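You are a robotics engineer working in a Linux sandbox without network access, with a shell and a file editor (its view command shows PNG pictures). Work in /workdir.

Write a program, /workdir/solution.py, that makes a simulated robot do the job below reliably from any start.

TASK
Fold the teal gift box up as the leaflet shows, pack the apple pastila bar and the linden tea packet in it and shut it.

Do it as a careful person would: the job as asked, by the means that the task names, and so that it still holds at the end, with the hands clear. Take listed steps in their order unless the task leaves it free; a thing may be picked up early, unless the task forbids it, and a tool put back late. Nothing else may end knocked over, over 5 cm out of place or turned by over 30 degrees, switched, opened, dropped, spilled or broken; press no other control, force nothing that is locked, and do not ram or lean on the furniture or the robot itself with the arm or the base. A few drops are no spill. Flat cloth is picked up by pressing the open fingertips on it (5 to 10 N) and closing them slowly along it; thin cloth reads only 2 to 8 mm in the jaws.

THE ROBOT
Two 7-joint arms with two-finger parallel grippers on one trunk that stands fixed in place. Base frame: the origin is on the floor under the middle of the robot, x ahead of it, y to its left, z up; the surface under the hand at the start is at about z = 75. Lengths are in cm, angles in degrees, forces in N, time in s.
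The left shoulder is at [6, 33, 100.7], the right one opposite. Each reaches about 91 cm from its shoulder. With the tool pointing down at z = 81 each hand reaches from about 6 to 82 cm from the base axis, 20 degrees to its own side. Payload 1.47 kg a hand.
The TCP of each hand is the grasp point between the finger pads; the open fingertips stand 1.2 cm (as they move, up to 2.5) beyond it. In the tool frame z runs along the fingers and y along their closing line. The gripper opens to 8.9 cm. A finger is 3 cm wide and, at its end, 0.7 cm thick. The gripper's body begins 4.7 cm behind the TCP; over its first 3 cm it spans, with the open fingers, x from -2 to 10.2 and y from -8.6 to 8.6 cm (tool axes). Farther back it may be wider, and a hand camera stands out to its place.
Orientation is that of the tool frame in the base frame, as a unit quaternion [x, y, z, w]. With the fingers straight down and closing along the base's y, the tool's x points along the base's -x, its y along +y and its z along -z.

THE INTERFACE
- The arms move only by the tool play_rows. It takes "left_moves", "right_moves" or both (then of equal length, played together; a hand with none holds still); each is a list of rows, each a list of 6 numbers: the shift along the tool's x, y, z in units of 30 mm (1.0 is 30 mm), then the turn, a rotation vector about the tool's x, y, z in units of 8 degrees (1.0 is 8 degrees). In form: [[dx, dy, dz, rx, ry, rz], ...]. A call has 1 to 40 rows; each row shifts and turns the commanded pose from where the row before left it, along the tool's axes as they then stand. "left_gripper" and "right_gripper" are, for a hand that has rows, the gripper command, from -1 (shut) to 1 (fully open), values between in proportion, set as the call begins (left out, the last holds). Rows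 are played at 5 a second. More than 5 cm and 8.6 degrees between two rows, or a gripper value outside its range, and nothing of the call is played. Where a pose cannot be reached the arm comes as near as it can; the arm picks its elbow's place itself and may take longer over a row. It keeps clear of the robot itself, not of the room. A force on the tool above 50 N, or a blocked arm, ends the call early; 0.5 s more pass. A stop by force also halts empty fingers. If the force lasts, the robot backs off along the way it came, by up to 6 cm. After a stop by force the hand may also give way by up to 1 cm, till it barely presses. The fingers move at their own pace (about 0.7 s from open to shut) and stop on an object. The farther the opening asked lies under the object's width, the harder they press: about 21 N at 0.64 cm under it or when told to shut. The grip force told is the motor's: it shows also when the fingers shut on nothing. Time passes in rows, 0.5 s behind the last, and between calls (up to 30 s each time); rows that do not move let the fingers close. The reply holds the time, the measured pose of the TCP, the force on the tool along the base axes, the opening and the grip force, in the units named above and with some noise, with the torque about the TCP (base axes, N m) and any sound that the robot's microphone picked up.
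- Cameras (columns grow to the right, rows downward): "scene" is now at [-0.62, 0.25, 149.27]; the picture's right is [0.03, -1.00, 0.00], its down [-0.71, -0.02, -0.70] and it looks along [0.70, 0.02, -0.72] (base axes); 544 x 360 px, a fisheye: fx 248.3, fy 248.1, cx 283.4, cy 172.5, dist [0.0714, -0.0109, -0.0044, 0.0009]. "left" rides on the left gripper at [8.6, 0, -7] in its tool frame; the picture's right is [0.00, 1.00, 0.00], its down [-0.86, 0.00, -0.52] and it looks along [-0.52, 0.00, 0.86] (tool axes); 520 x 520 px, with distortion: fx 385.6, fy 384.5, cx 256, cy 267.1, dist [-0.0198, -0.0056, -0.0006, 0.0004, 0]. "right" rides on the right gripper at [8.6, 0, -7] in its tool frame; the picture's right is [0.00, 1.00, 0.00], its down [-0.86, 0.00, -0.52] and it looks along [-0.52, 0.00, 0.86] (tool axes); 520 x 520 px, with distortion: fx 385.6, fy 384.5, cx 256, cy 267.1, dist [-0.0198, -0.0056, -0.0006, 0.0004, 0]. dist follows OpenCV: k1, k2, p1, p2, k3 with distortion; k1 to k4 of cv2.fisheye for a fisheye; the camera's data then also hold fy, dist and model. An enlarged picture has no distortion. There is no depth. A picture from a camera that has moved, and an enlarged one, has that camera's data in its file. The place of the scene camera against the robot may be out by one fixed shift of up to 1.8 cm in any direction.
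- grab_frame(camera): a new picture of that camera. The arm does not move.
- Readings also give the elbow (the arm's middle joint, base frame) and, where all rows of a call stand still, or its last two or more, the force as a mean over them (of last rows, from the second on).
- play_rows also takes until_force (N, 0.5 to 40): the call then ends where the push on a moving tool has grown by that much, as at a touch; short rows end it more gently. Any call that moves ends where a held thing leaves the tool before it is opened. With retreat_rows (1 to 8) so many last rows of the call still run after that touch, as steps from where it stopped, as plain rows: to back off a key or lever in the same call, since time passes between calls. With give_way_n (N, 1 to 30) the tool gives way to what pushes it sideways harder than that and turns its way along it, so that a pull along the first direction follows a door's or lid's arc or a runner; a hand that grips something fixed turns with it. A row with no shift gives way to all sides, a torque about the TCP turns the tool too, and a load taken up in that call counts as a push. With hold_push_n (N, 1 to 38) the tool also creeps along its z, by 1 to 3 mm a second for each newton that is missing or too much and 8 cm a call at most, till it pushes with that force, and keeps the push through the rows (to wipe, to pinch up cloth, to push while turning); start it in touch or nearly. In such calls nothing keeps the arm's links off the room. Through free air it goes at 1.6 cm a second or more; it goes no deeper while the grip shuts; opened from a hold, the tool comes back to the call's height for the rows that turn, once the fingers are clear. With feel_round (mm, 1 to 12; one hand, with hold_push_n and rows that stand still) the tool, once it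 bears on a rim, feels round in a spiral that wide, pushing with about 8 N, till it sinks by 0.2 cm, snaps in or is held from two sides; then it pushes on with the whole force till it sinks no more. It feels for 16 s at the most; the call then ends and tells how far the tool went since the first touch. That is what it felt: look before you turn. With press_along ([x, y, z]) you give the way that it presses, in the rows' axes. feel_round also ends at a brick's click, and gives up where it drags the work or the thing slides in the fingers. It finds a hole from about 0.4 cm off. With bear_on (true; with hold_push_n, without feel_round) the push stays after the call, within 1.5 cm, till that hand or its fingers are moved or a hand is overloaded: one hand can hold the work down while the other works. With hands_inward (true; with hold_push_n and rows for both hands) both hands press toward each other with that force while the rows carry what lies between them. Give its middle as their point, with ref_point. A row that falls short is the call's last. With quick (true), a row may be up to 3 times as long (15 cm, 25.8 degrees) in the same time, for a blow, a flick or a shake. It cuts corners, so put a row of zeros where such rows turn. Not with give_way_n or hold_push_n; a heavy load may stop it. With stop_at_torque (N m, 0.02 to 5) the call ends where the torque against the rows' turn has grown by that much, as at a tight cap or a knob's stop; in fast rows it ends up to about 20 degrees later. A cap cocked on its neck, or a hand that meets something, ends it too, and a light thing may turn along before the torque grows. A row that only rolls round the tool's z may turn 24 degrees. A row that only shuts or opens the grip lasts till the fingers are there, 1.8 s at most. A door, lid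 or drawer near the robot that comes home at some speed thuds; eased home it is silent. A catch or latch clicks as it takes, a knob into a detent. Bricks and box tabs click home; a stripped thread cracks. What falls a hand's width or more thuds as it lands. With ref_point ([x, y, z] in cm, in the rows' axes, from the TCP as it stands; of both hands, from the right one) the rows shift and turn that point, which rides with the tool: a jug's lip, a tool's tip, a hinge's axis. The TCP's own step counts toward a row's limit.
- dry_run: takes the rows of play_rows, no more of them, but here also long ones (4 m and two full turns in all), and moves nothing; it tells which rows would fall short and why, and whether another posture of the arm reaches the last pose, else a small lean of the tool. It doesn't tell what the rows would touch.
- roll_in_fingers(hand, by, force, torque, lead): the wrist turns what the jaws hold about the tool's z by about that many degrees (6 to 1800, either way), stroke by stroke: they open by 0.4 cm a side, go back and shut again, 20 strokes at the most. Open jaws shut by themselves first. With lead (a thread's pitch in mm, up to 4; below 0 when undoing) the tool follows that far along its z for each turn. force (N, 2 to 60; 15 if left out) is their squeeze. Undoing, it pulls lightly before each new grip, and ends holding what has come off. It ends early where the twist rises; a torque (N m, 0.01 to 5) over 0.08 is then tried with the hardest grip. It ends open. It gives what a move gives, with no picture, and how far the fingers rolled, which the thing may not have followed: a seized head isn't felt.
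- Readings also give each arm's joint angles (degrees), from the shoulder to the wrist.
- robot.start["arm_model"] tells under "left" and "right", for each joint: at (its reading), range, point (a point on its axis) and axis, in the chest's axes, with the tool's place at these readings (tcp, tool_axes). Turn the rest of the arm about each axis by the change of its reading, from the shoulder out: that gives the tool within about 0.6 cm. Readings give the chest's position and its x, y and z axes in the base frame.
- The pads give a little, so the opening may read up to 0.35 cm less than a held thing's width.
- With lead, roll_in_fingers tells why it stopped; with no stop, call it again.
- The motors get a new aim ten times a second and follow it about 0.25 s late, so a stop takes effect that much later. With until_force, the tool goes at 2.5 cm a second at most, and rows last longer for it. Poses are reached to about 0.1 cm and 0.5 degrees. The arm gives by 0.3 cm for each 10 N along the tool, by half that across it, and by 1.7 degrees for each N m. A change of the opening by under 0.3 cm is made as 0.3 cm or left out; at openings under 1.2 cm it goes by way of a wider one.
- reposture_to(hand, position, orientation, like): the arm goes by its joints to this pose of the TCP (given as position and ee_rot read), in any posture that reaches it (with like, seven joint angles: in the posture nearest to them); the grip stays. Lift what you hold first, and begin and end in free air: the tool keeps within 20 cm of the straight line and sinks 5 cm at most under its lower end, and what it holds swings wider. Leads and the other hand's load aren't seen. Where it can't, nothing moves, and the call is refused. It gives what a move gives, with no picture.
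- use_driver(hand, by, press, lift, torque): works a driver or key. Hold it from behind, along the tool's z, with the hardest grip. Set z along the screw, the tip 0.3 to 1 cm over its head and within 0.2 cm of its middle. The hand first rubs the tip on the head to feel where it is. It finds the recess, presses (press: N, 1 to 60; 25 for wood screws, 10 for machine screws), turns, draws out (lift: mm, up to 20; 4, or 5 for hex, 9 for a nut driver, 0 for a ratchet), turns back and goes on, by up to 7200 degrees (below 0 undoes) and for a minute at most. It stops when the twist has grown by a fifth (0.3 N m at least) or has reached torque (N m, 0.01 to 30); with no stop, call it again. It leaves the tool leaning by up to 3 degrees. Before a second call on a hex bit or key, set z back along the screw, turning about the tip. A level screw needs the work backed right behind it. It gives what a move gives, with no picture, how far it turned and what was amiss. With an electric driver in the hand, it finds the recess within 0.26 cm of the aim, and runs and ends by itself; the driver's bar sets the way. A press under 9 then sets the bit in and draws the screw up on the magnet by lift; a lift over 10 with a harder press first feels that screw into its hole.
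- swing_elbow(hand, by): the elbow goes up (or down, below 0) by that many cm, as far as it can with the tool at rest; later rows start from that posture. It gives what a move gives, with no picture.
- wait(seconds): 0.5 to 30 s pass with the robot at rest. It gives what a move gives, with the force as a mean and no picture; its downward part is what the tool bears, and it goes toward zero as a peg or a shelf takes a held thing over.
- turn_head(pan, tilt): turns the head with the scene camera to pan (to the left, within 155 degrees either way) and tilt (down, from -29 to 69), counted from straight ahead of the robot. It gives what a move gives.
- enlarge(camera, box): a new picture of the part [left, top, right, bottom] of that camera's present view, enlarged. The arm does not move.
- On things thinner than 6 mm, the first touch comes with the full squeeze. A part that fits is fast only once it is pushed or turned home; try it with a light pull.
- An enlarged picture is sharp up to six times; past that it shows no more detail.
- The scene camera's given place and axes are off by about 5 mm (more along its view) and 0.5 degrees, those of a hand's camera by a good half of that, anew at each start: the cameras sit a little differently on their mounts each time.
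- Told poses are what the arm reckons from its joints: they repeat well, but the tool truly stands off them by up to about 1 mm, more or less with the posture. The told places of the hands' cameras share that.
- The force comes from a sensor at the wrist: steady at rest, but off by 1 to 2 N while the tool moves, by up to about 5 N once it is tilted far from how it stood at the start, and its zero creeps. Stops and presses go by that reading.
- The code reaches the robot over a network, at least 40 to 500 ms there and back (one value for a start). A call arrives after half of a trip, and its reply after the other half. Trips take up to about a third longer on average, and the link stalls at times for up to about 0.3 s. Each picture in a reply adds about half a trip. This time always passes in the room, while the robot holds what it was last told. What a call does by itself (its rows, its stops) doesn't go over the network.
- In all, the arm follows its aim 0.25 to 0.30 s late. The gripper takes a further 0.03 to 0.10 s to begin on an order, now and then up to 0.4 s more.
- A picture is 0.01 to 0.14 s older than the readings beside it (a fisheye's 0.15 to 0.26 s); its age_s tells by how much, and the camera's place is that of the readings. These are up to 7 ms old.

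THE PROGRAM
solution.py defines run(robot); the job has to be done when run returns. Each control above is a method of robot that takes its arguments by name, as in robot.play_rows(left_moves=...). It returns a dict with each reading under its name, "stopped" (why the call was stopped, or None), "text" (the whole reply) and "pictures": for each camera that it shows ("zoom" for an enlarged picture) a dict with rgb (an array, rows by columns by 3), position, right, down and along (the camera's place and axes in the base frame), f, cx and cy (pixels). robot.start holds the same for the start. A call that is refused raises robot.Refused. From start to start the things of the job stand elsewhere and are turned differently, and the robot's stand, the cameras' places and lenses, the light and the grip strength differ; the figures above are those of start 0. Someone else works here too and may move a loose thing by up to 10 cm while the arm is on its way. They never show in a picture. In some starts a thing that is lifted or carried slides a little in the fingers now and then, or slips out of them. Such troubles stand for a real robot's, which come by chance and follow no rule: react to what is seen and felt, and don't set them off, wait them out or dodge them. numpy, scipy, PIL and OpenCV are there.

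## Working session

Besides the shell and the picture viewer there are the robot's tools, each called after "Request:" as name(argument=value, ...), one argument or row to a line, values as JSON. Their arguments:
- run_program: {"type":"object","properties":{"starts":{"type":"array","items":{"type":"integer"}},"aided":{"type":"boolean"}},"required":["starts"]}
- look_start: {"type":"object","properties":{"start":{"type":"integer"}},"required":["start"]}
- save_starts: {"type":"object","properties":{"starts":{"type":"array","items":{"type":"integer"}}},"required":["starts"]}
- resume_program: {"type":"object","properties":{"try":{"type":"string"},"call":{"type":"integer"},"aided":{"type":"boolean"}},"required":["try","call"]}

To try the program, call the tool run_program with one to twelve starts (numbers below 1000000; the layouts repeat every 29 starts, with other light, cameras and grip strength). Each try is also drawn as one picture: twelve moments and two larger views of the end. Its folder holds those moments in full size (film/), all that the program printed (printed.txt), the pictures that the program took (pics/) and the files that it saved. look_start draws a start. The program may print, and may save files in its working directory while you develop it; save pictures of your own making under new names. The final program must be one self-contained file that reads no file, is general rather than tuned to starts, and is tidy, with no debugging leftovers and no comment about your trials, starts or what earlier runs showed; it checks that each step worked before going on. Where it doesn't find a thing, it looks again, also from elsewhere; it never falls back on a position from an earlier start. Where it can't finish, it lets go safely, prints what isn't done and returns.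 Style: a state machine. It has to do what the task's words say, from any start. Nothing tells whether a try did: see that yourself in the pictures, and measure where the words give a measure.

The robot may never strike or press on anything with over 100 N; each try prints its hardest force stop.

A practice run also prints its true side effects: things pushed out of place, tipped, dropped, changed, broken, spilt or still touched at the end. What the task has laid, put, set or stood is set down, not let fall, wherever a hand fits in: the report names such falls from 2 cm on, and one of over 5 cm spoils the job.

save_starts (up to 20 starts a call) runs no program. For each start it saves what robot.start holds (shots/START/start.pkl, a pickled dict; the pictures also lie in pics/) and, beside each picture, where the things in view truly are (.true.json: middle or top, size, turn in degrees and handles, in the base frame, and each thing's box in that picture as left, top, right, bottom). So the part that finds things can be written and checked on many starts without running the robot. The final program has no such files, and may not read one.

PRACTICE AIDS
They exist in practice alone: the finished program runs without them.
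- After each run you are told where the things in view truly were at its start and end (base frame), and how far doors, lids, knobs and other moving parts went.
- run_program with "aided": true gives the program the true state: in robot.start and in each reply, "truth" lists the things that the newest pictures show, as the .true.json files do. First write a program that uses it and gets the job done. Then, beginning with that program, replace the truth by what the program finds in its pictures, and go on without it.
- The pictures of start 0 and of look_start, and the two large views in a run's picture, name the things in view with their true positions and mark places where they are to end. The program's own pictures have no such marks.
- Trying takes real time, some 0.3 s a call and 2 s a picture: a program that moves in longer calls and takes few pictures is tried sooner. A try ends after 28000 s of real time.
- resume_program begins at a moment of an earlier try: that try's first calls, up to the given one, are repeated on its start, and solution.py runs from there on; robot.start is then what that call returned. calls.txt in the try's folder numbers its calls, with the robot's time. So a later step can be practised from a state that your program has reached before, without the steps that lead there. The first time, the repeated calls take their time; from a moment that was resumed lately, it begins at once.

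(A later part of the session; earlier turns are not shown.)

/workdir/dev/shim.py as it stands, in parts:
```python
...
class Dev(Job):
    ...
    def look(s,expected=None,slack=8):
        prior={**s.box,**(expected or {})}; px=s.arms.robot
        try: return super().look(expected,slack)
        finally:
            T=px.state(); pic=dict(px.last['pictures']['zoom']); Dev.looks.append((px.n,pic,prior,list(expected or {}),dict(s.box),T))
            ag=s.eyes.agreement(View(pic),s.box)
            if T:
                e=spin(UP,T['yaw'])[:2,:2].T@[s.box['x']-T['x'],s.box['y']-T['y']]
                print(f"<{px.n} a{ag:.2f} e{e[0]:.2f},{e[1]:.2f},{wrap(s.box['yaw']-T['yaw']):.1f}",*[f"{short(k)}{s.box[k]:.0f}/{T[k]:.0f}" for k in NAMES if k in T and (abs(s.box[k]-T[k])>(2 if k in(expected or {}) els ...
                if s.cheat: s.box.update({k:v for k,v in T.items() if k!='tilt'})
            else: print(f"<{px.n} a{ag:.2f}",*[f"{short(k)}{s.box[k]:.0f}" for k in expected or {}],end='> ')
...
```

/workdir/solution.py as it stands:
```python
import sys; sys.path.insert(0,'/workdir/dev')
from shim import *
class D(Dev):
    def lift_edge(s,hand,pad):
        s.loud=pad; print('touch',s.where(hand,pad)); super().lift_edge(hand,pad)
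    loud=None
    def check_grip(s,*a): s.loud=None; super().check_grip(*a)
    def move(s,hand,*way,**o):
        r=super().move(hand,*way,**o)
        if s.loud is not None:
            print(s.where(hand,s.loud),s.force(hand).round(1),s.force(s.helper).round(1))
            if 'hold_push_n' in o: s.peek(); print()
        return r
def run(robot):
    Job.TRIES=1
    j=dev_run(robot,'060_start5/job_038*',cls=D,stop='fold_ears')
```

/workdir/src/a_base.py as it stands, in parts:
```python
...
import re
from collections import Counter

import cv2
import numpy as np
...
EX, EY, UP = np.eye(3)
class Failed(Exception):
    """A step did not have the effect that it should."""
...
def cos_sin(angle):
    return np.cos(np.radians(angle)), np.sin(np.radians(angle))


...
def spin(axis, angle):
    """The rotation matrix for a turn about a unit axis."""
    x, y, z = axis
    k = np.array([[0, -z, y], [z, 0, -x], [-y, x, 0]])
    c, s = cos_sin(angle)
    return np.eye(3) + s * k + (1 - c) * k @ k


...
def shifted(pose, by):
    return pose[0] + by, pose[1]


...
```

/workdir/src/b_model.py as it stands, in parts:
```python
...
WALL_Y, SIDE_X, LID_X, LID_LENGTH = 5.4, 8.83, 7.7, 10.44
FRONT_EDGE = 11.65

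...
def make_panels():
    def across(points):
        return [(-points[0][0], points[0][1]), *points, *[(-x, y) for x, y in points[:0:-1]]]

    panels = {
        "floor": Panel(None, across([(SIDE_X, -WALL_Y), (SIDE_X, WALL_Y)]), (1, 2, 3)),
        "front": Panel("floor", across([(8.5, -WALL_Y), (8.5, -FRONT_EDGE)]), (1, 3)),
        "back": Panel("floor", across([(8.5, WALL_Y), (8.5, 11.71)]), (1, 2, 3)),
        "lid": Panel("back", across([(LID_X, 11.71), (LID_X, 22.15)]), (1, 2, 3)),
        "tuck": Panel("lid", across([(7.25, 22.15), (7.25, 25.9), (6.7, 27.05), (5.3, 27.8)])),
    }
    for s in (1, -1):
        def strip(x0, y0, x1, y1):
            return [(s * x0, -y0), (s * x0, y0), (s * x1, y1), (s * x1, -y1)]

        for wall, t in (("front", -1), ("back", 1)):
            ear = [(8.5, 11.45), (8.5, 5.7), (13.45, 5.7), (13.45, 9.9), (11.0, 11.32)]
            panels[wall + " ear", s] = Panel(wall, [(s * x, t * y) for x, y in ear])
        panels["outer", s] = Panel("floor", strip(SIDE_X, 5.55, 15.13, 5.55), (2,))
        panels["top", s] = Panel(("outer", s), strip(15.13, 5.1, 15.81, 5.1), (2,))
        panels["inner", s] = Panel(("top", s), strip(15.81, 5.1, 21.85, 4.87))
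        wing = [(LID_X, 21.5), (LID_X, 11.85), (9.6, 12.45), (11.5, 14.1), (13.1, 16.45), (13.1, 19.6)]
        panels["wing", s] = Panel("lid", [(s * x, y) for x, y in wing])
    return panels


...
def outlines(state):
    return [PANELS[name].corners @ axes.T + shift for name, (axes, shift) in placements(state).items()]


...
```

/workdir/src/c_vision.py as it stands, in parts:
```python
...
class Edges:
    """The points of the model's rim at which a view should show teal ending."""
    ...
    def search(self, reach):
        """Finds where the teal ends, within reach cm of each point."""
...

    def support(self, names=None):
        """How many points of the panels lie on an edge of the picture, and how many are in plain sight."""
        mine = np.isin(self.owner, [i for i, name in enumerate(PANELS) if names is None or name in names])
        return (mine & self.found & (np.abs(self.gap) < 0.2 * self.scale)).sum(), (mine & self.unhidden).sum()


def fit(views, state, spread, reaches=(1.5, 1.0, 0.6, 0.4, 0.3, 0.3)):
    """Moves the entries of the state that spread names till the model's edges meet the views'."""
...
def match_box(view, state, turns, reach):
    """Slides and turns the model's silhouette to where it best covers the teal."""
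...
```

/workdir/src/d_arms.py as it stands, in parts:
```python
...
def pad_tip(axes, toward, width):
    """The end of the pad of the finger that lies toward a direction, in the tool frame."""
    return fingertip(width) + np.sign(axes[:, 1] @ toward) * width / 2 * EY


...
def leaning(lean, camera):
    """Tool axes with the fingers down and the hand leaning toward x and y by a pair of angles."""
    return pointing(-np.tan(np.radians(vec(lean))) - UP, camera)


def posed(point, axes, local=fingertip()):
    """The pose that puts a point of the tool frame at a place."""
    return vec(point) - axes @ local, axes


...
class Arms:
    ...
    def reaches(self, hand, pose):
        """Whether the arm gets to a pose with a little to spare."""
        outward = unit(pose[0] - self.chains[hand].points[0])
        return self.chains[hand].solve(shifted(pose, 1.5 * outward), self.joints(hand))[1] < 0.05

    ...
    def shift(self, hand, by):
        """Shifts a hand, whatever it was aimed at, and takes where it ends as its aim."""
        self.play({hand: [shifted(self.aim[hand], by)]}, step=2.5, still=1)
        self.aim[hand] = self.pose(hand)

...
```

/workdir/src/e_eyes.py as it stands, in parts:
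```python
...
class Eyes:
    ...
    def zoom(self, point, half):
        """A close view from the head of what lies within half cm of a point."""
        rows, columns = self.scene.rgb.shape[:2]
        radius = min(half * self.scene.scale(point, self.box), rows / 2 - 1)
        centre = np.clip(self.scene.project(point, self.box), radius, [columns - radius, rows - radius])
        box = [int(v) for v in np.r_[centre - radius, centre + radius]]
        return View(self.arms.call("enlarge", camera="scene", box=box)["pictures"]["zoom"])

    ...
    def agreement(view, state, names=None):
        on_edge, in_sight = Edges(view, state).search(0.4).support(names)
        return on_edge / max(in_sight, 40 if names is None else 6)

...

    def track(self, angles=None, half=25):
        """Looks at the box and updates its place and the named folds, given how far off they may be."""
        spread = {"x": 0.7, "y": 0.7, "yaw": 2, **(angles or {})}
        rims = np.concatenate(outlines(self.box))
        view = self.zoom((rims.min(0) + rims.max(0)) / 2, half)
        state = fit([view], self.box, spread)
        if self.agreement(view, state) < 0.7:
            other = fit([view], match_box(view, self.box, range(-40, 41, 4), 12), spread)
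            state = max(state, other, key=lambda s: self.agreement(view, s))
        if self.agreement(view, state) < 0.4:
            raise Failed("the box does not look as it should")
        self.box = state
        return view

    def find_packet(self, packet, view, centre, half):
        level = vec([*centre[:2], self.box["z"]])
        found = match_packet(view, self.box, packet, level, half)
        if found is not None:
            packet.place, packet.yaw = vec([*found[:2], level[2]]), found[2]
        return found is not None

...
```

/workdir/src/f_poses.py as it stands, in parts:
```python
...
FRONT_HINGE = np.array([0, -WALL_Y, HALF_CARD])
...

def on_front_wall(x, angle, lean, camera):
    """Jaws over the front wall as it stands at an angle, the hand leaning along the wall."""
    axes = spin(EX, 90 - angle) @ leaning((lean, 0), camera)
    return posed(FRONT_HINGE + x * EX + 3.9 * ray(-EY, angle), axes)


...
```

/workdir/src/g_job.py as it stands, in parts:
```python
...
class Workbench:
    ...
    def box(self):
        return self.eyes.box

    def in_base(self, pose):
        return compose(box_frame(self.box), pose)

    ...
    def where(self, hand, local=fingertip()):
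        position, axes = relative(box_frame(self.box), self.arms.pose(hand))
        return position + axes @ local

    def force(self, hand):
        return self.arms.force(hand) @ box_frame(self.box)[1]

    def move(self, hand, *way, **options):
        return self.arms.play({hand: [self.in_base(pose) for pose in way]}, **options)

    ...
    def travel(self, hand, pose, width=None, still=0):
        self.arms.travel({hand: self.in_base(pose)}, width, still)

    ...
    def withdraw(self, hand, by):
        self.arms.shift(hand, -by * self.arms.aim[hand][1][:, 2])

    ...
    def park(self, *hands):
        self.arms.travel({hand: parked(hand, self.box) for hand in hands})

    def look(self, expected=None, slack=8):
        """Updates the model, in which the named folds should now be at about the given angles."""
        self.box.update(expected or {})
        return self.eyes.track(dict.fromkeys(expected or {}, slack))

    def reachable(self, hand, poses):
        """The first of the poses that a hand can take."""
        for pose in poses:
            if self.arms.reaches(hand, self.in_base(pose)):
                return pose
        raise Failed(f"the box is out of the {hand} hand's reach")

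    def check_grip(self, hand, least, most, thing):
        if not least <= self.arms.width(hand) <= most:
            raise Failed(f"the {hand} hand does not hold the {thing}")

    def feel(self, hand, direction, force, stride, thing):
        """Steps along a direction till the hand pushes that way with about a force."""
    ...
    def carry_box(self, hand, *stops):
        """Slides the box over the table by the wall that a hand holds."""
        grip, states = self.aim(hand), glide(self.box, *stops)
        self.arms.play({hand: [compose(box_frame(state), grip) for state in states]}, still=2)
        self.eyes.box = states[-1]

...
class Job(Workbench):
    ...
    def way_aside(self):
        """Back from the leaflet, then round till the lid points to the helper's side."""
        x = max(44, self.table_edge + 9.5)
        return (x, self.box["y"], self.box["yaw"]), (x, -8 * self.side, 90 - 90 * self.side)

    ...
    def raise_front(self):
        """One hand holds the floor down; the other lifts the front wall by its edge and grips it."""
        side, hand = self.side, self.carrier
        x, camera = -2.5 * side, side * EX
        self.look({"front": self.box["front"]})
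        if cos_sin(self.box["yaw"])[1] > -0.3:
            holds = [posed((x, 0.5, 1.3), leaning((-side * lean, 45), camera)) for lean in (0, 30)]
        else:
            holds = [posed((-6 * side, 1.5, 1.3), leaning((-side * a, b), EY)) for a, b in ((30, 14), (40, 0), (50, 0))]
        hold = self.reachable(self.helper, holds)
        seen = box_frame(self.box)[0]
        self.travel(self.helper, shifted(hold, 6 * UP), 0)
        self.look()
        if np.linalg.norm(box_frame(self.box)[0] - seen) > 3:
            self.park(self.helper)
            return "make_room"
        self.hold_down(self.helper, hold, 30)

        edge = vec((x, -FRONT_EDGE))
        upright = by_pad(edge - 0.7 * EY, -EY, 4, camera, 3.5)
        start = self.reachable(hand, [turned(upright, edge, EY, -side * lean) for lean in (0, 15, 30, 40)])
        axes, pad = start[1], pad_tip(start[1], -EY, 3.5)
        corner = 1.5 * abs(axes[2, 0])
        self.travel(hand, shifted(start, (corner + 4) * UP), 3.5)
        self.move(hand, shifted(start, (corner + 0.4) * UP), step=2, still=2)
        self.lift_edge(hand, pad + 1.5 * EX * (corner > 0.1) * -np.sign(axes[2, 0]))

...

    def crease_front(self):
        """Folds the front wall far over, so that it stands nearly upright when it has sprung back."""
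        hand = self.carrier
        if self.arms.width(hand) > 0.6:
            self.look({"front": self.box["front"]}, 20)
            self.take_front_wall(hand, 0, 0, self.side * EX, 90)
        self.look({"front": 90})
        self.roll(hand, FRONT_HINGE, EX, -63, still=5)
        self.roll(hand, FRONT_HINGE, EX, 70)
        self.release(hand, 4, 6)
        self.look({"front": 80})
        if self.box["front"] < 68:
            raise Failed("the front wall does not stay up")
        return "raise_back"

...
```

```bash
cd /workdir; python3 - <<'E'
s=open('src/g_job.py').read()
a=s.index('        edge = vec((x, -FRONT_EDGE))'); b=s.index('    def crease_front(self):')
s=s[:a]+'''        lean = self.reachable(hand, (0, 15, 30, 40), lambda lean: by_front_edge(x, 0, 0, lean, camera))
        for _ in range(3):
            if self.box["front"] < 16:
                self.lift_edge(hand, lambda gap, drop: by_front_edge(x, 0, drop, lean, camera, gap))
                self.look({"front": range(0, 46, 3)})
        angle = self.box["front"]
        if angle < 16:
            raise Failed("the front wall's edge does not come up")

        self.travel(hand, by_front_edge(x, angle, -2, lean, camera, 1), 3.5)
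        self.move(hand, by_front_edge(x, angle, 1.3, lean, camera, 0.8), step=1.5)
        self.move(hand, *[by_front_edge(x, a, np.interp(a, (angle, 60), (1.3, 0.9)), lean, camera)
                          for a in np.linspace(angle, 88, 10)], step=0.5)
        grip = on_front_wall(x, 90, -side * lean, camera)
        self.move(hand, shifted(grip, 1.4 * EY), step=0.5, still=1)
        self.move(hand, grip, width=0, step=0.3, still=4)
        self.check_grip(hand, 0.12, 0.6, "front wall")
        self.withdraw(self.helper, 10)
        self.park(self.helper)
        self.arms.shift(hand, 0.04 * self.force(hand)[2] * UP)
        self.look({"front": 90})
        self.carry_box(hand, *self.way_aside())
        return "crease_front"

    def lift_edge(self, hand, beside):
        """Presses a pad against the front wall's edge, drags that up by friction, and lets it go."""
        push = 10
        self.travel(hand, beside(0.9, -4), 3.5)
        self.move(hand, beside(0.9, -0.2), step=2, still=2)
        self.feel(hand, -UP, 4, 0.2, "the table")
        self.feel(hand, EY, push, 0.4, "the edge of the front wall")
        top = self.where(hand)[2] + 4.7 - FRONT_HEIGHT * cos_sin(self.box["front"])[1]
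        for _ in range(3):
            aim, missing = self.aim(hand), top - self.where(hand)[2]
            if missing > 0.5:
                self.move(hand, shifted(aim, missing * UP), step=0.125,
                          hold_push_n=push, press_along=[*map(float, aim[1][1])])
        self.move(hand, beside(1, -4.6), step=1.5, still=1)

'''+s[b:]
s=s.replace('''        if cos_sin(self.box["yaw"])[1] > -0.3:
            holds = [posed((x, 0.5, 1.3), leaning((-side * lean, 45), camera)) for lean in (0, 30)]
        else:
            holds = [posed((-6 * side, 1.5, 1.3), leaning((-side * a, b), EY)) for a, b in ((30, 14), (40, 0), (50, 0))]
        hold = self.reachable(self.helper, holds)
''','''        if cos_sin(self.box["yaw"])[1] > -0.3:
            spot, facing, leans = (x, 0.5, 1.3), camera, [(0, 45), (-30 * side, 45)]
        else:
            spot, facing, leans = (-6 * side, 1.5, 1.3), EY, [(-30 * side, 14), (-40 * side, 0), (-50 * side, 0)]
        lean = self.reachable(self.helper, leans, lambda lean: posed(spot, leaning(lean, facing)))
        hold = posed(spot, leaning(lean, facing))
''')
s=s.replace('''        self.look({"front": self.box["front"]})
        if cos''','''        self.look({"front": range(0, 61, 3)})
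        if cos''')
s=s.replace('''    def reachable(self, hand, poses):
        """The first of the poses that a hand can take."""
        for pose in poses:
            if self.arms.reaches(hand, self.in_base(pose)):
                return pose
''','''    def reachable(self, hand, leans, pose_for):
        """The first of some leans with which a hand gets to a pose."""
        for lean in leans:
            if self.arms.reaches(hand, self.in_base(pose_for(lean))):
                return lean
''')
s=s.replace('''    def look(self, expected=None, slack=8):
        """Updates the model, in which the named folds should now be at about the given angles."""
        self.box.update(expected or {})
        return self.eyes.track(dict.fromkeys(expected or {}, slack))
''','''    def look(self, folds=None, slack=8):
        return self.eyes.track(folds or {}, slack)
''')
open('src/g_job.py','w').write(s)

s=open('src/f_poses.py').read()
s=s.replace('''def on_front_wall(''','''def by_front_edge(x, angle, drop, lean, camera, gap=0.0):
    """The outer pad at a gap from the front wall's edge, its lowest point by drop under that edge.

    The hand leans along the wall, away from its camera.
    """
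    axes = spin(np.cross(camera, UP), lean) @ leaning((0, -4), camera)
    point = FRONT_HINGE + x * EX + FRONT_HEIGHT * ray(-EY, angle) - gap * EY
    return posed(point + (1.5 * cos_sin(lean)[1] - drop) * UP, axes, pad_tip(axes, -EY, 3.5))


def on_front_wall(''')
open('src/f_poses.py','w').write(s)
s=open('src/b_model.py').read()
s=s.replace("FRONT_EDGE = 11.65","FRONT_HEIGHT = 6.25").replace("(8.5, -FRONT_EDGE)","(8.5, -WALL_Y - FRONT_HEIGHT)")
open('src/b_model.py','w').write(s)

s=open('src/e_eyes.py').read()
a=s.index('    def track(self'); b=s.index('    def find_packet')
s=s[:a]+'''    def track(self, folds, slack):
        """Looks at the box and updates the model's place and the named folds.

        Each fold comes with the angle that it should have, or with a range of those that it may have.
        """
        ranges = {name: angles for name, angles in folds.items() if isinstance(angles, range)}
        self.box.update({name: np.median(angles) for name, angles in folds.items()})
        rims = np.concatenate(outlines(self.box))
        view = self.zoom((rims.min(0) + rims.max(0)) / 2, 25)
        place = {"x": 0.7, "y": 0.7, "yaw": 2}

        def settle(state):
            if ranges:
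                state = fit([view], state, place)
            for name, angles in ranges.items():
                state = max(({**state, name: a} for a in angles), key=lambda s: Edges(view, s).search(0.6).score())
            return fit([view], state, {**place, **dict.fromkeys(folds, slack)})

        state = settle(self.box)
        if self.agreement(view, state) < 0.7:
            other = settle(match_box(view, self.box, range(-40, 41, 4), 12))
            state = max(state, other, key=lambda s: self.agreement(view, s))
        if self.agreement(view, state) < 0.4:
            raise Failed("the box does not look as it should")
        self.box = state
        return view

'''+s[b:]
open('src/e_eyes.py','w').write(s)
s=open('src/c_vision.py').read()
s=s.replace('''    def support(self''','''    def score(self):
        """Grows with each point that lies on an edge of the picture, and falls with each that plainly does not."""
        nearness = self.found * np.exp(-(self.gap / self.scale / 0.3) ** 2)
        return (nearness - 0.5 * (1 - nearness) * self.unhidden).sum()

    def support(self''')
open('src/c_vision.py','w').write(s)
s=open('dev/shim.py').read()
s=s.replace("prior={**s.box,**(expected or {})}; px","prior=dict(s.box); px").replace("list(expected or {}),dict(s.box)","(expected or {},slack),dict(s.box)")
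open('dev/shim.py','w').write(s)
E
python3 - <<'E'
import sys; sys.path.insert(0,'/workdir/dev')
from shim import *
print(by_front_edge(0,0,0,30,EX)[1], leaning((-30,0),EX), by_front_edge(0,0,0,30,-EX)[1][:,2])
E
sed -i 's/s.loud=pad; print(.touch.,s.where(hand,pad))/s.loud=np.array([0,-1.75,2.43])/' solution.py
```

```text
[[ 0.87  0.03  0.5 ]
 [ 0.   -1.    0.07]
 [ 0.5  -0.06 -0.86]] [[ 0.87  0.    0.5 ]
 [ 0.   -1.   -0.  ]
 [ 0.5   0.   -0.87]] [-0.5   0.07 -0.86]
```

Request:
resume_program(
  try="runs/060_start5",
  call=38,
  aided=true,
)

```text
start 5: the program ran to its end; ended at 164 s after 56 calls; force stops 0; side effects: none; picture: runs/064_start5/film.png
truly, at the start (base frame, cm): teal gift box middle [49.0, -1.4, 75.1], turned -69.0 degrees; apple pastila bar middle [53.2, 32.0, 75.9], turned -88.0 degrees; teal gift box inside top [49.4, -1.3, 75.3], turned -69.0 degrees; linden tea packet middle [51.8, -35.9, 75.9], turned 99.0 degrees; teal gift box right front ear middle [45.1, -14.6, 75.1], turned to -0.0 degrees (shut 90.0, open 0.0); teal gift box right inner wall middle [55.9, -19.0, 75.1], turned to 0.0 degrees (shut 90.0, open 0.0); teal gift box right wall top middle [54.7, -15.8, 75.1], turned to 0.0 degrees (shut 90.0, open 0.0); teal gift box right outer wall middle [53.4, -12.6, 75.1], turned to -0.0 degrees (shut 90.0, open 0.0); teal gift box left inner wall middle [42.1, 16.2, 75.1], turned to 0.0 degrees (shut 90.0, open 0.0); teal gift box left wall top middle [43.3, 13.0, 75.1], turned to 0.0 degrees (shut 90.0, open 0.0); teal gift box left outer wall middle [44.6, 9.8, 75.1], turned to -0.0 degrees (shut 90.0, open 0.0); teal gift box front wall middle [41.1, -4.5, 75.1], turned to 0.0 degrees (shut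 90.0, open 0.0); teal gift box left back ear middle [52.9, 11.8, 75.1], turned to 0.0 degrees (shut 90.0, open 0.0); teal gift box left front ear middle [37.2, 5.7, 75.1], turned to -0.0 degrees (shut 90.0, open 0.0); teal gift box right back ear middle [60.8, -8.4, 75.1], turned to 0.0 degrees (shut 90.0, open 0.0); teal gift box left lid wing middle [61.1, 14.1, 75.1], turned to 0.0 degrees (shut 90.0, open 0.0)
truly, at the end (base frame, cm): teal gift box middle [49.7, -1.4, 75.1], turned -67.0 degrees; apple pastila bar middle [60.9, 31.7, 75.9], turned -88.0 degrees; teal gift box inside top [50.1, -1.2, 75.3], turned -67.0 degrees; linden tea packet middle [59.1, -38.8, 75.9], turned 99.0 degrees; scrap tray middle [48.5, 64.5, 76.4], turned -90.0 degrees; teal gift box left inner wall middle [42.5, 16.1, 75.2], turned to -0.0 degrees (shut 90.0, open 0.0); teal gift box right front ear middle [46.1, -14.6, 75.4], turned to 0.0 degrees (shut 90.0, open 0.0)
truly, parts that move: teal gift box right front ear turns from 90 (shut) to 0 (open) degrees: -0 at the start, -0 to -0 on the way, 0 at the end; teal gift box right inner wall turns from 90 (shut) to 0 (open) degrees: 0 at the start, 0 to 0 on the way, -0 at the end; teal gift box right wall top turns from 90 (shut) to 0 (open) degrees: 0 at the start, 0 to 0 on the way, 0 at the end; teal gift box right outer wall turns from 90 (shut) to 0 (open) degrees: -0 at the start, -0 to -0 on the way, 0 at the end; teal gift box left inner wall turns from 90 (shut) to 0 (open) degrees: 0 at the start, 0 to 0 on the way, -0 at the end; teal gift box left wall top turns from 90 (shut) to 0 (open) degrees: 0 at the start, 0 to 0 on the way, -0 at the end; teal gift box left outer wall turns from 90 (shut) to 0 (open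) degrees: -0 at the start, -0 to -0 on the way, 0 at the end; teal gift box front wall turns from 90 (shut) to 0 (open) degrees: 0 at the start, 0 to 4.5 on the way, 4.5 at the end
 0.1 -0.1] [-7.8 -6.5 28.8]
[-2.4  -9.17  0.35] [ 0.1 -0.2  2.6] [-7.8 -6.3 28.7]
[-2.4  -9.17  0.34] [ 0.7 -0.3  5.2] [-7.6 -6.2 28.6]
[-2.44 -8.9   0.31] [ 0.5 -3.2  7. ] [-7.5 -6.1 28.5]
[-2.44 -8.55  0.29] [ 0.4 -4.5  7.8] [-7.4 -5.9 28.4]
[-2.42 -8.27  0.27] [ 0.9 -4.3  7.7] [-7.7 -6.  29. ]
[-2.45 -8.04  0.29] [ 0.1 -4.3  7.6] [-8.2 -6.2 30.1]
[-2.46 -7.86  0.28] [ 1.4 -6.9  8.4] [-8.  -5.9 30. ]
[-2.42 -7.77  0.29] [ 1.1 -8.5  7.4] [-7.2 -4.9 29.3]
[54 stop: stopped in row 6 (right hand): the held thing left the tool; the comma] [-2.34 -7.68  0.42] [ 0.5 -0.7  0.4] [-5.6 -3.5 28.5]
( d0.2,0.5,0) 
[-2.36 -0.35  4.85] [-0.2  0.1  0.2] [-4.7 -1.7 29.1]
( d0.3,0.7,0 F3) 
[-2.5  -9.12  5.02] [-0.1  0.   0.3] [-4.9 -1.5 29.2]
<59 a0.88 e0.08,-0.02,0.2> [-2.53 -8.98  0.61] [-0.1 -0.   0.3] [-4.8 -1.5 29.1]
[-2.56 -8.97  0.48] [-0.  -0.3  1.7] [-4.8 -1.4 29. ]
[-2.55 -8.93  0.44] [-0.4 -1.   2.1] [-4.7 -1.4 29. ]
[-2.55 -8.95  0.37] [ 0.4 -0.1  3.8] [-4.7 -1.4 29. ]
[-2.55 -8.55  0.37] [-0.1 -1.5  3.1] [-4.6 -1.4 28.9]
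[-2.55 -8.26  0.36] [-0.1 -2.   3.5] [-4.5 -1.3 28.8]
[-2.58 -8.1   0.33] [ 0.5 -7.1  6.3] [-4.3 -1.1 28.6]
[-2.59 -8.05  0.3 ] [  1.8 -10.    8.5] [-4.3 -0.9 28.4]
[69 stop: stopped in row 6 (right hand): the held thing left the tool; the comma] [-2.56 -8.11  0.48] [ 0.3 -1.5  1.2] [-4.4 -1.2 28.8]
( d-0.1,0.0,-0 F2) 
[-2.57 -1.65  4.55] [-0.1 -0.1  0.2] [-4.3 -1.1 29. ]
( d-0.0,0.1,0 F4) 
[-2.5  -9.21  4.97] [ 0.1 -0.1  0.3] [-4.1 -0.7 28.7]
<74 a0.91 e0.04,0.01,0.3> [-2.44 -9.11  0.57] [-0.3  0.4  0.6] [-4.2 -0.8 28.8]
[-2.56 -9.09  0.44] [ 0.1 -0.3  2. ] [-4.1 -0.8 28.8]
[-2.53 -9.08  0.35] [-1.5 -0.6  3.4] [-4.  -0.7 28.7]
[-2.5  -8.72  0.38] [-0.4 -1.8  3.4] [-3.9 -0.6 28.7]
[-2.47 -8.36  0.39] [-0.8 -1.6  3.5] [-3.9 -0.6 28.6]
[-2.49 -8.13  0.33] [-0.  -5.6  5.6] [-3.7 -0.4 28.5]
[-2.5  -8.09  0.29] [ 1.6 -8.9  7.6] [-3.6 -0.3 28.4]
[83 stop: stopped in row 5 (right hand): the held thing left the tool; the comma] [-2.49 -8.14  0.47] [-0.  -2.2  1.4] [-3.9 -0.6 28.8]
( d-0.0,0.0,-0 F2) 
[-2.53 -2.86  4.54] [-0.2 -0.1  0.2] [-4.1 -0.3 30.3]
( d-0.0,0.1,-0 F4) 
[-2.4  -9.18  4.94] [-0.2 -0.   0.4] [-3.8 -0.3 30.1]
<88 a0.89 e0.04,-0.01,0.2> Trouble in raising the front wall: the front wall's edge does not come up.
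Not done: raising the front wall, creasing the front wall, raising the back wall, turning the box, folding the ears in, rolling the side walls over into their slots, packing, folding the lid's wings, shutting the lid.
real 246s
```

```bash
cd /workdir; python3 - <<'E'
s=open('src/f_poses.py').read()
s=s.replace("def by_front_edge(x, angle, drop, lean, camera, gap=0.0):","def by_front_edge(x, lean, camera, angle=0, drop=0.0, gap=0.0, width=3.5):")
s=s.replace("leaning((0, -4), camera)","leaning((0, -5), camera)").replace("pad_tip(axes, -EY, 3.5))","pad_tip(axes, -EY, width))")
open('src/f_poses.py','w').write(s)
s=open('src/g_job.py').read()
s=s.replace("lambda lean: by_front_edge(x, 0, 0, lean, camera))","lambda lean: by_front_edge(x, lean, camera))\n        by_edge = partial(by_front_edge, x, lean, camera)")
s=s.replace("self.lift_edge(hand, lambda gap, drop: by_front_edge(x, 0, drop, lean, camera, gap))","self.lift_edge(hand, by_edge)")
s=s.replace("by_front_edge(x, angle, -2, lean, camera, 1)","by_edge(angle, -2, gap=1)").replace("by_front_edge(x, angle, 1.3, lean, camera, 0.8)","by_edge(angle, 1.3, gap=0.8)")
s=s.replace('''[by_front_edge(x, a, np.interp(a, (angle, 60), (1.3, 0.9)), lean, camera)
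                          for a in np.linspace(angle, 88, 10)], step=0.5)''','''[by_edge(a, np.interp(a, (angle, 60), (1.3, 0.9))) for a in np.linspace(angle, 88, 10)],
                  step=0.5)''')
a=s.index('    def lift_edge'); b=s.index('    def crease_front(self):')
s=s[:a]+'''    def lift_edge(self, hand, by_edge):
        """Presses a pad against the front wall's edge, drags that up by friction, and lets it go."""
        push, width = 10, 6
        self.travel(hand, by_edge(drop=-4, gap=0.8, width=width), width)
        self.move(hand, by_edge(drop=-0.2, gap=0.8, width=width), step=2, still=2)
        self.feel(hand, -UP, 4, 0.2, "the table")
        self.feel(hand, EY, push, 0.4, "the edge of the front wall")
        top = self.where(hand)[2] + 4.7 - FRONT_HEIGHT * cos_sin(self.box["front"])[1]
        for _ in range(2):
            aim, missing = self.aim(hand), top - self.where(hand)[2]
            if missing > 0.8:
                self.move(hand, *[aim] * 3, shifted(aim, missing * UP), step=0.13,
                          hold_push_n=push, press_along=[*map(float, aim[1][1])])
        self.move(hand, by_edge(drop=-4.6, gap=1, width=width), step=1.5, still=1)

'''+s[b:]
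open('src/g_job.py','w').write(s)
s=open('src/a_base.py').read()
s=s.replace("from collections import Counter\n","from collections import Counter\nfrom functools import partial\n")
open('src/a_base.py','w').write(s)
E
sed -i 's/np.array(\[0,-1.75,2.43\])/np.array([0,3,2.08])/' solution.py
```

```text
(no output)
```

Request:
resume_program(
  try="runs/060_start5",
  call=38,
  aided=true,
)

```text
start 5: the program ran to its end; ended at 226 s after 81 calls; force stops 0; side effects: none; picture: runs/065_start5/film.png
truly, at the start (base frame, cm): teal gift box middle [49.0, -1.4, 75.1], turned -69.0 degrees; apple pastila bar middle [53.2, 32.0, 75.9], turned -88.0 degrees; teal gift box inside top [49.4, -1.3, 75.3], turned -69.0 degrees; linden tea packet middle [51.8, -35.9, 75.9], turned 99.0 degrees; teal gift box right front ear middle [45.1, -14.6, 75.1], turned to -0.0 degrees (shut 90.0, open 0.0); teal gift box right inner wall middle [55.9, -19.0, 75.1], turned to 0.0 degrees (shut 90.0, open 0.0); teal gift box right wall top middle [54.7, -15.8, 75.1], turned to 0.0 degrees (shut 90.0, open 0.0); teal gift box right outer wall middle [53.4, -12.6, 75.1], turned to -0.0 degrees (shut 90.0, open 0.0); teal gift box left inner wall middle [42.1, 16.2, 75.1], turned to 0.0 degrees (shut 90.0, open 0.0); teal gift box left wall top middle [43.3, 13.0, 75.1], turned to 0.0 degrees (shut 90.0, open 0.0); teal gift box left outer wall middle [44.6, 9.8, 75.1], turned to -0.0 degrees (shut 90.0, open 0.0); teal gift box front wall middle [41.1, -4.5, 75.1], turned to 0.0 degrees (shut 90.0, open 0.0); teal gift box left back ear middle [52.9, 11.8, 75.1], turned to 0.0 degrees (shut 90.0, open 0.0); teal gift box left front ear middle [37.2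, 5.7, 75.1], turned to -0.0 degrees (shut 90.0, open 0.0); teal gift box right back ear middle [60.8, -8.4, 75.1], turned to 0.0 degrees (shut 90.0, open 0.0); teal gift box left lid wing middle [61.1, 14.1, 75.1], turned to 0.0 degrees (shut 90.0, open 0.0)
truly, at the end (base frame, cm): teal gift box middle [43.8, -9.7, 75.1], turned 0.0 degrees; apple pastila bar middle [60.9, 31.7, 75.9], turned -88.0 degrees; teal gift box inside top [43.8, -9.3, 75.3], turned 0.0 degrees; linden tea packet middle [59.1, -38.8, 75.9], turned 99.0 degrees; scrap tray middle [48.5, 64.5, 76.4], turned -90.0 degrees; teal gift box left front ear middle [32.9, -15.9, 78.0], turned to -3.9 degrees (shut 90.0, open 0.0); teal gift box front wall middle [43.8, -15.8, 78.2], turned to 76.7 degrees (shut 90.0, open 0.0); teal gift box tuck flap middle [44.0, 15.2, 75.2], turned to -0.0 degrees (shut 90.0, open 0.0); teal gift box right front ear middle [54.6, -16.1, 78.0], turned to -3.8 degrees (shut 90.0, open 0.0)
truly, parts that move: teal gift box right front ear turns from 90 (shut) to 0 (open) degrees: -0 at the start, -17.4 to -0 on the way, -3.8 at the end; teal gift box right inner wall turns from 90 (shut) to 0 (open) degrees: 0 at the start, 0 to 0 on the way, 0 at the end; teal gift box right wall top turns from 90 (shut) to 0 (open) degrees: 0 at the start, 0 to 0 on the way, 0 at the end; teal gift box right outer wall turns from 90 (shut) to 0 (open) degrees: -0 at the start, -0 to 0.5 on the way, 0 at the end; teal gift box left inner wall turns from 90 (shut) to 0 (open) degrees: 0 at the start, 0 to 0 on the way, -0 at the end; teal gift box left wall top turns from 90 (shut) to 0 (open) degrees: 0 at the start, 0 to 0 on the way, -0 at the end; teal gift box left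 outer wall turns from 90 (shut) to 0 (open) degrees: -0 at the start, -0 to 0.3 on the way, 0.1 at the end; teal gift box front wall turns from 90 (shut) to 0 (open) degrees: 0 at the start, 0 to 145.5 on the way, 76.7 at the end
99 e0.05,0.01,0.6> <41 a0.97 e0.06,-0.01,0.1> [ -2.46 -12.56   0.27] [-0.1  0.   0.2] [-8.4 -7.3 30.6]
[ -2.46 -12.58   0.12] [-0.3  0.   1. ] [-8.3 -7.2 30.6]
[ -2.5  -12.58   0.09] [ 0.9 -1.3  6.9] [-8.1 -7.  30.4]
[ -2.52 -12.32   0.07] [ 0.5 -3.9  7.2] [-8.  -6.8 30.2]
[ -2.52 -11.9    0.08] [ 0.  -3.6  6.5] [-7.8 -6.7 30.1]
[ -2.53 -11.56   0.08] [ 0.2 -3.8  6.9] [-7.7 -6.6 30. ]
[ -2.56 -11.25   0.08] [ 0.1 -6.2  8. ] [-7.5 -6.4 29.8]
[ -2.55 -11.2    0.06] [ 1.1 -8.6  9.2] [-7.4 -6.3 29.8]
[-2.44 -2.69  4.61] [-0.2 -0.3  0.2] [-5.  -1.6 29.2]
( d0.4,0.8,0) 
[ -2.53 -12.7    4.75] [-0.1 -0.1  0.5] [-4.9 -1.5 29.1]
<56 a0.91 e0.07,-0.01,0.3> [ -2.47 -12.6    0.38] [-0.4  0.1 -0. ] [-4.8 -1.4 29.1]
[ -2.47 -12.56   0.2 ] [-0.3  0.1  0.3] [-4.9 -1.4 29.1]
[ -2.49 -12.53   0.11] [ 0.6 -0.3  4.3] [-4.8 -1.3 29. ]
[ -2.52 -12.22   0.08] [ 0.4 -3.5  6.5] [-4.6 -1.1 28.7]
[ -2.5  -11.89   0.09] [-0.1 -3.8  6.6] [-4.6 -1.1 28.7]
[ -2.53 -11.51   0.1 ] [ 0.1 -4.6  6.4] [-4.5 -1.1 28.7]
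[ -2.55 -11.45   0.06] [ 0.5 -7.7  6.6] [-4.4 -1.  28.5]
[ -2.55 -11.43   0.05] [ 0.3 -9.1  7.6] [-4.3 -0.9 28.4]
[-2.5  -4.54  4.78] [-0.2 -0.   0.2] [-4.1 -0.7 30.2]
( d-0.0,0.1,0 F3) 
[ -2.48 -12.68   4.71] [-0.4 -0.1  0.1] [-3.9 -0.3 29.9]
<69 a0.90 e0.06,0.02,0.2> [ -2.57 -12.5    0.29] [-0.1 -0.1  0.1] [-3.8 -0.4 30. ]
[ -2.55 -12.45   0.13] [-0.2 -0.1  0.6] [-3.7 -0.3 29.9]
[ -2.54 -12.43   0.1 ] [ 0.6 -0.9  5.9] [-3.6 -0.2 29.8]
[ -2.58 -12.17   0.1 ] [ 0.2 -2.8  5.3] [-3.6 -0.2 29.8]
[ -2.59 -11.76   0.09] [ 0.1 -3.5  6.4] [-3.4 -0.1 29.7]
[ -2.6  -11.49   0.08] [-0.9 -5.5  7. ] [-3.3  0.  29.5]
[ -2.59 -11.44   0.06] [-0.2 -8.1  8. ] [-3.2  0.1 29.5]
[-2.47 -9.84  4.15] [ 0.2 -4.9  0. ] [-2.8  0.7 29.5]
( d-0.0,0.1,0 F44) 
[ -2.58 -12.37   4.83] [-0.2 -0.   0.3] [-3.   0.7 29.4]
<81 a0.88 e0.06,0.01,0.0> [ -2.58 -13.11   1.06] [-0.3  0.1  0.6] [-2.8  0.5 29.5]
[-2.54 -6.78  5.78] [-0.6 -3.1  0.4] [-2.6  0.8 29.3]
[-2.53 -6.77  4.57] [-0.1 -3.1  1.9] [-2.5  0.8 29.1]
[-2.55 -8.31  4.58] [ 0.5 -3.9  2.2] [-2.5  0.9 29.1]
w0.27 <90 a0.96 e0.07,-0.03,0.2> 
#91 crease_front t169: <92 a0.94 e0.08,-0.05,0.1> <97 a0.88 e0.08,-0.08,0.1> 
#97 raise_back t180: w0.27 <102 a0.87 e0.08,-0.05,-0.1> <113 a0.09 e0.07,1.73,0.2 F80/77 B42/-0> Trouble in raising the back wall: the box does not look as it should.
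Not done: raising the back wall, turning the box, folding the ears in, rolling the side walls over into their slots, packing, folding the lid's wings, shutting the lid.
real 492s
```

```bash
cd /workdir && ls -la src dev && wc -l src/*
```

```text
dev:
total 80
drwxr-xr-x 3 agent agent 4096 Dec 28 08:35 .
drwxr-xr-x 8 agent agent 4096 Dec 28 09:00 ..
drwxr-xr-x 2 agent agent 4096 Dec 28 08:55 __pycache__
-rw-r--r-- 1 agent agent 5105 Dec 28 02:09 geo.py
-rw-r--r-- 1 agent agent 1429 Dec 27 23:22 kin.py
-rw-r--r-- 1 agent agent 7816 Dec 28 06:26 lib.py
-rw-r--r-- 1 agent agent  532 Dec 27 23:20 mont.py
-rw-r--r-- 1 agent agent 1724 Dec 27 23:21 ortho.py
-rwxr-xr-x 1 agent agent  132 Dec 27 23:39 p
-rw-r--r-- 1 agent agent 5946 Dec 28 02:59 prim.py
-rw-r--r-- 1 agent agent 5081 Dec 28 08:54 shim.py
-rw-r--r-- 1 agent agent 9697 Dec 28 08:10 steps.py
-rw-r--r-- 1 agent agent  454 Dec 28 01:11 top.py
-rw-r--r-- 1 agent agent  921 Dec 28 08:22 vis.py

src:
total 80
drwxr-xr-x 2 agent agent  4096 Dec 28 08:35 .
drwxr-xr-x 8 agent agent  4096 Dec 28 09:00 ..
-rw-r--r-- 1 agent agent  2160 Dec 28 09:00 a_base.py
-rw-r--r-- 1 agent agent  3833 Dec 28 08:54 b_model.py
-rw-r--r-- 1 agent agent 11504 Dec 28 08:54 c_vision.py
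-rw-r--r-- 1 agent agent  8947 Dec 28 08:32 d_arms.py
-rw-r--r-- 1 agent agent  6986 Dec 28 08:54 e_eyes.py
-rw-r--r-- 1 agent agent  4085 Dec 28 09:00 f_poses.py
-rw-r--r-- 1 agent agent 28422 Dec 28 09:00 g_job.py
   87 src/a_base.py
   89 src/b_model.py
  221 src/c_vision.py
  185 src/d_arms.py
  141 src/e_eyes.py
   90 src/f_poses.py
  604 src/g_job.py
 1417 total
```

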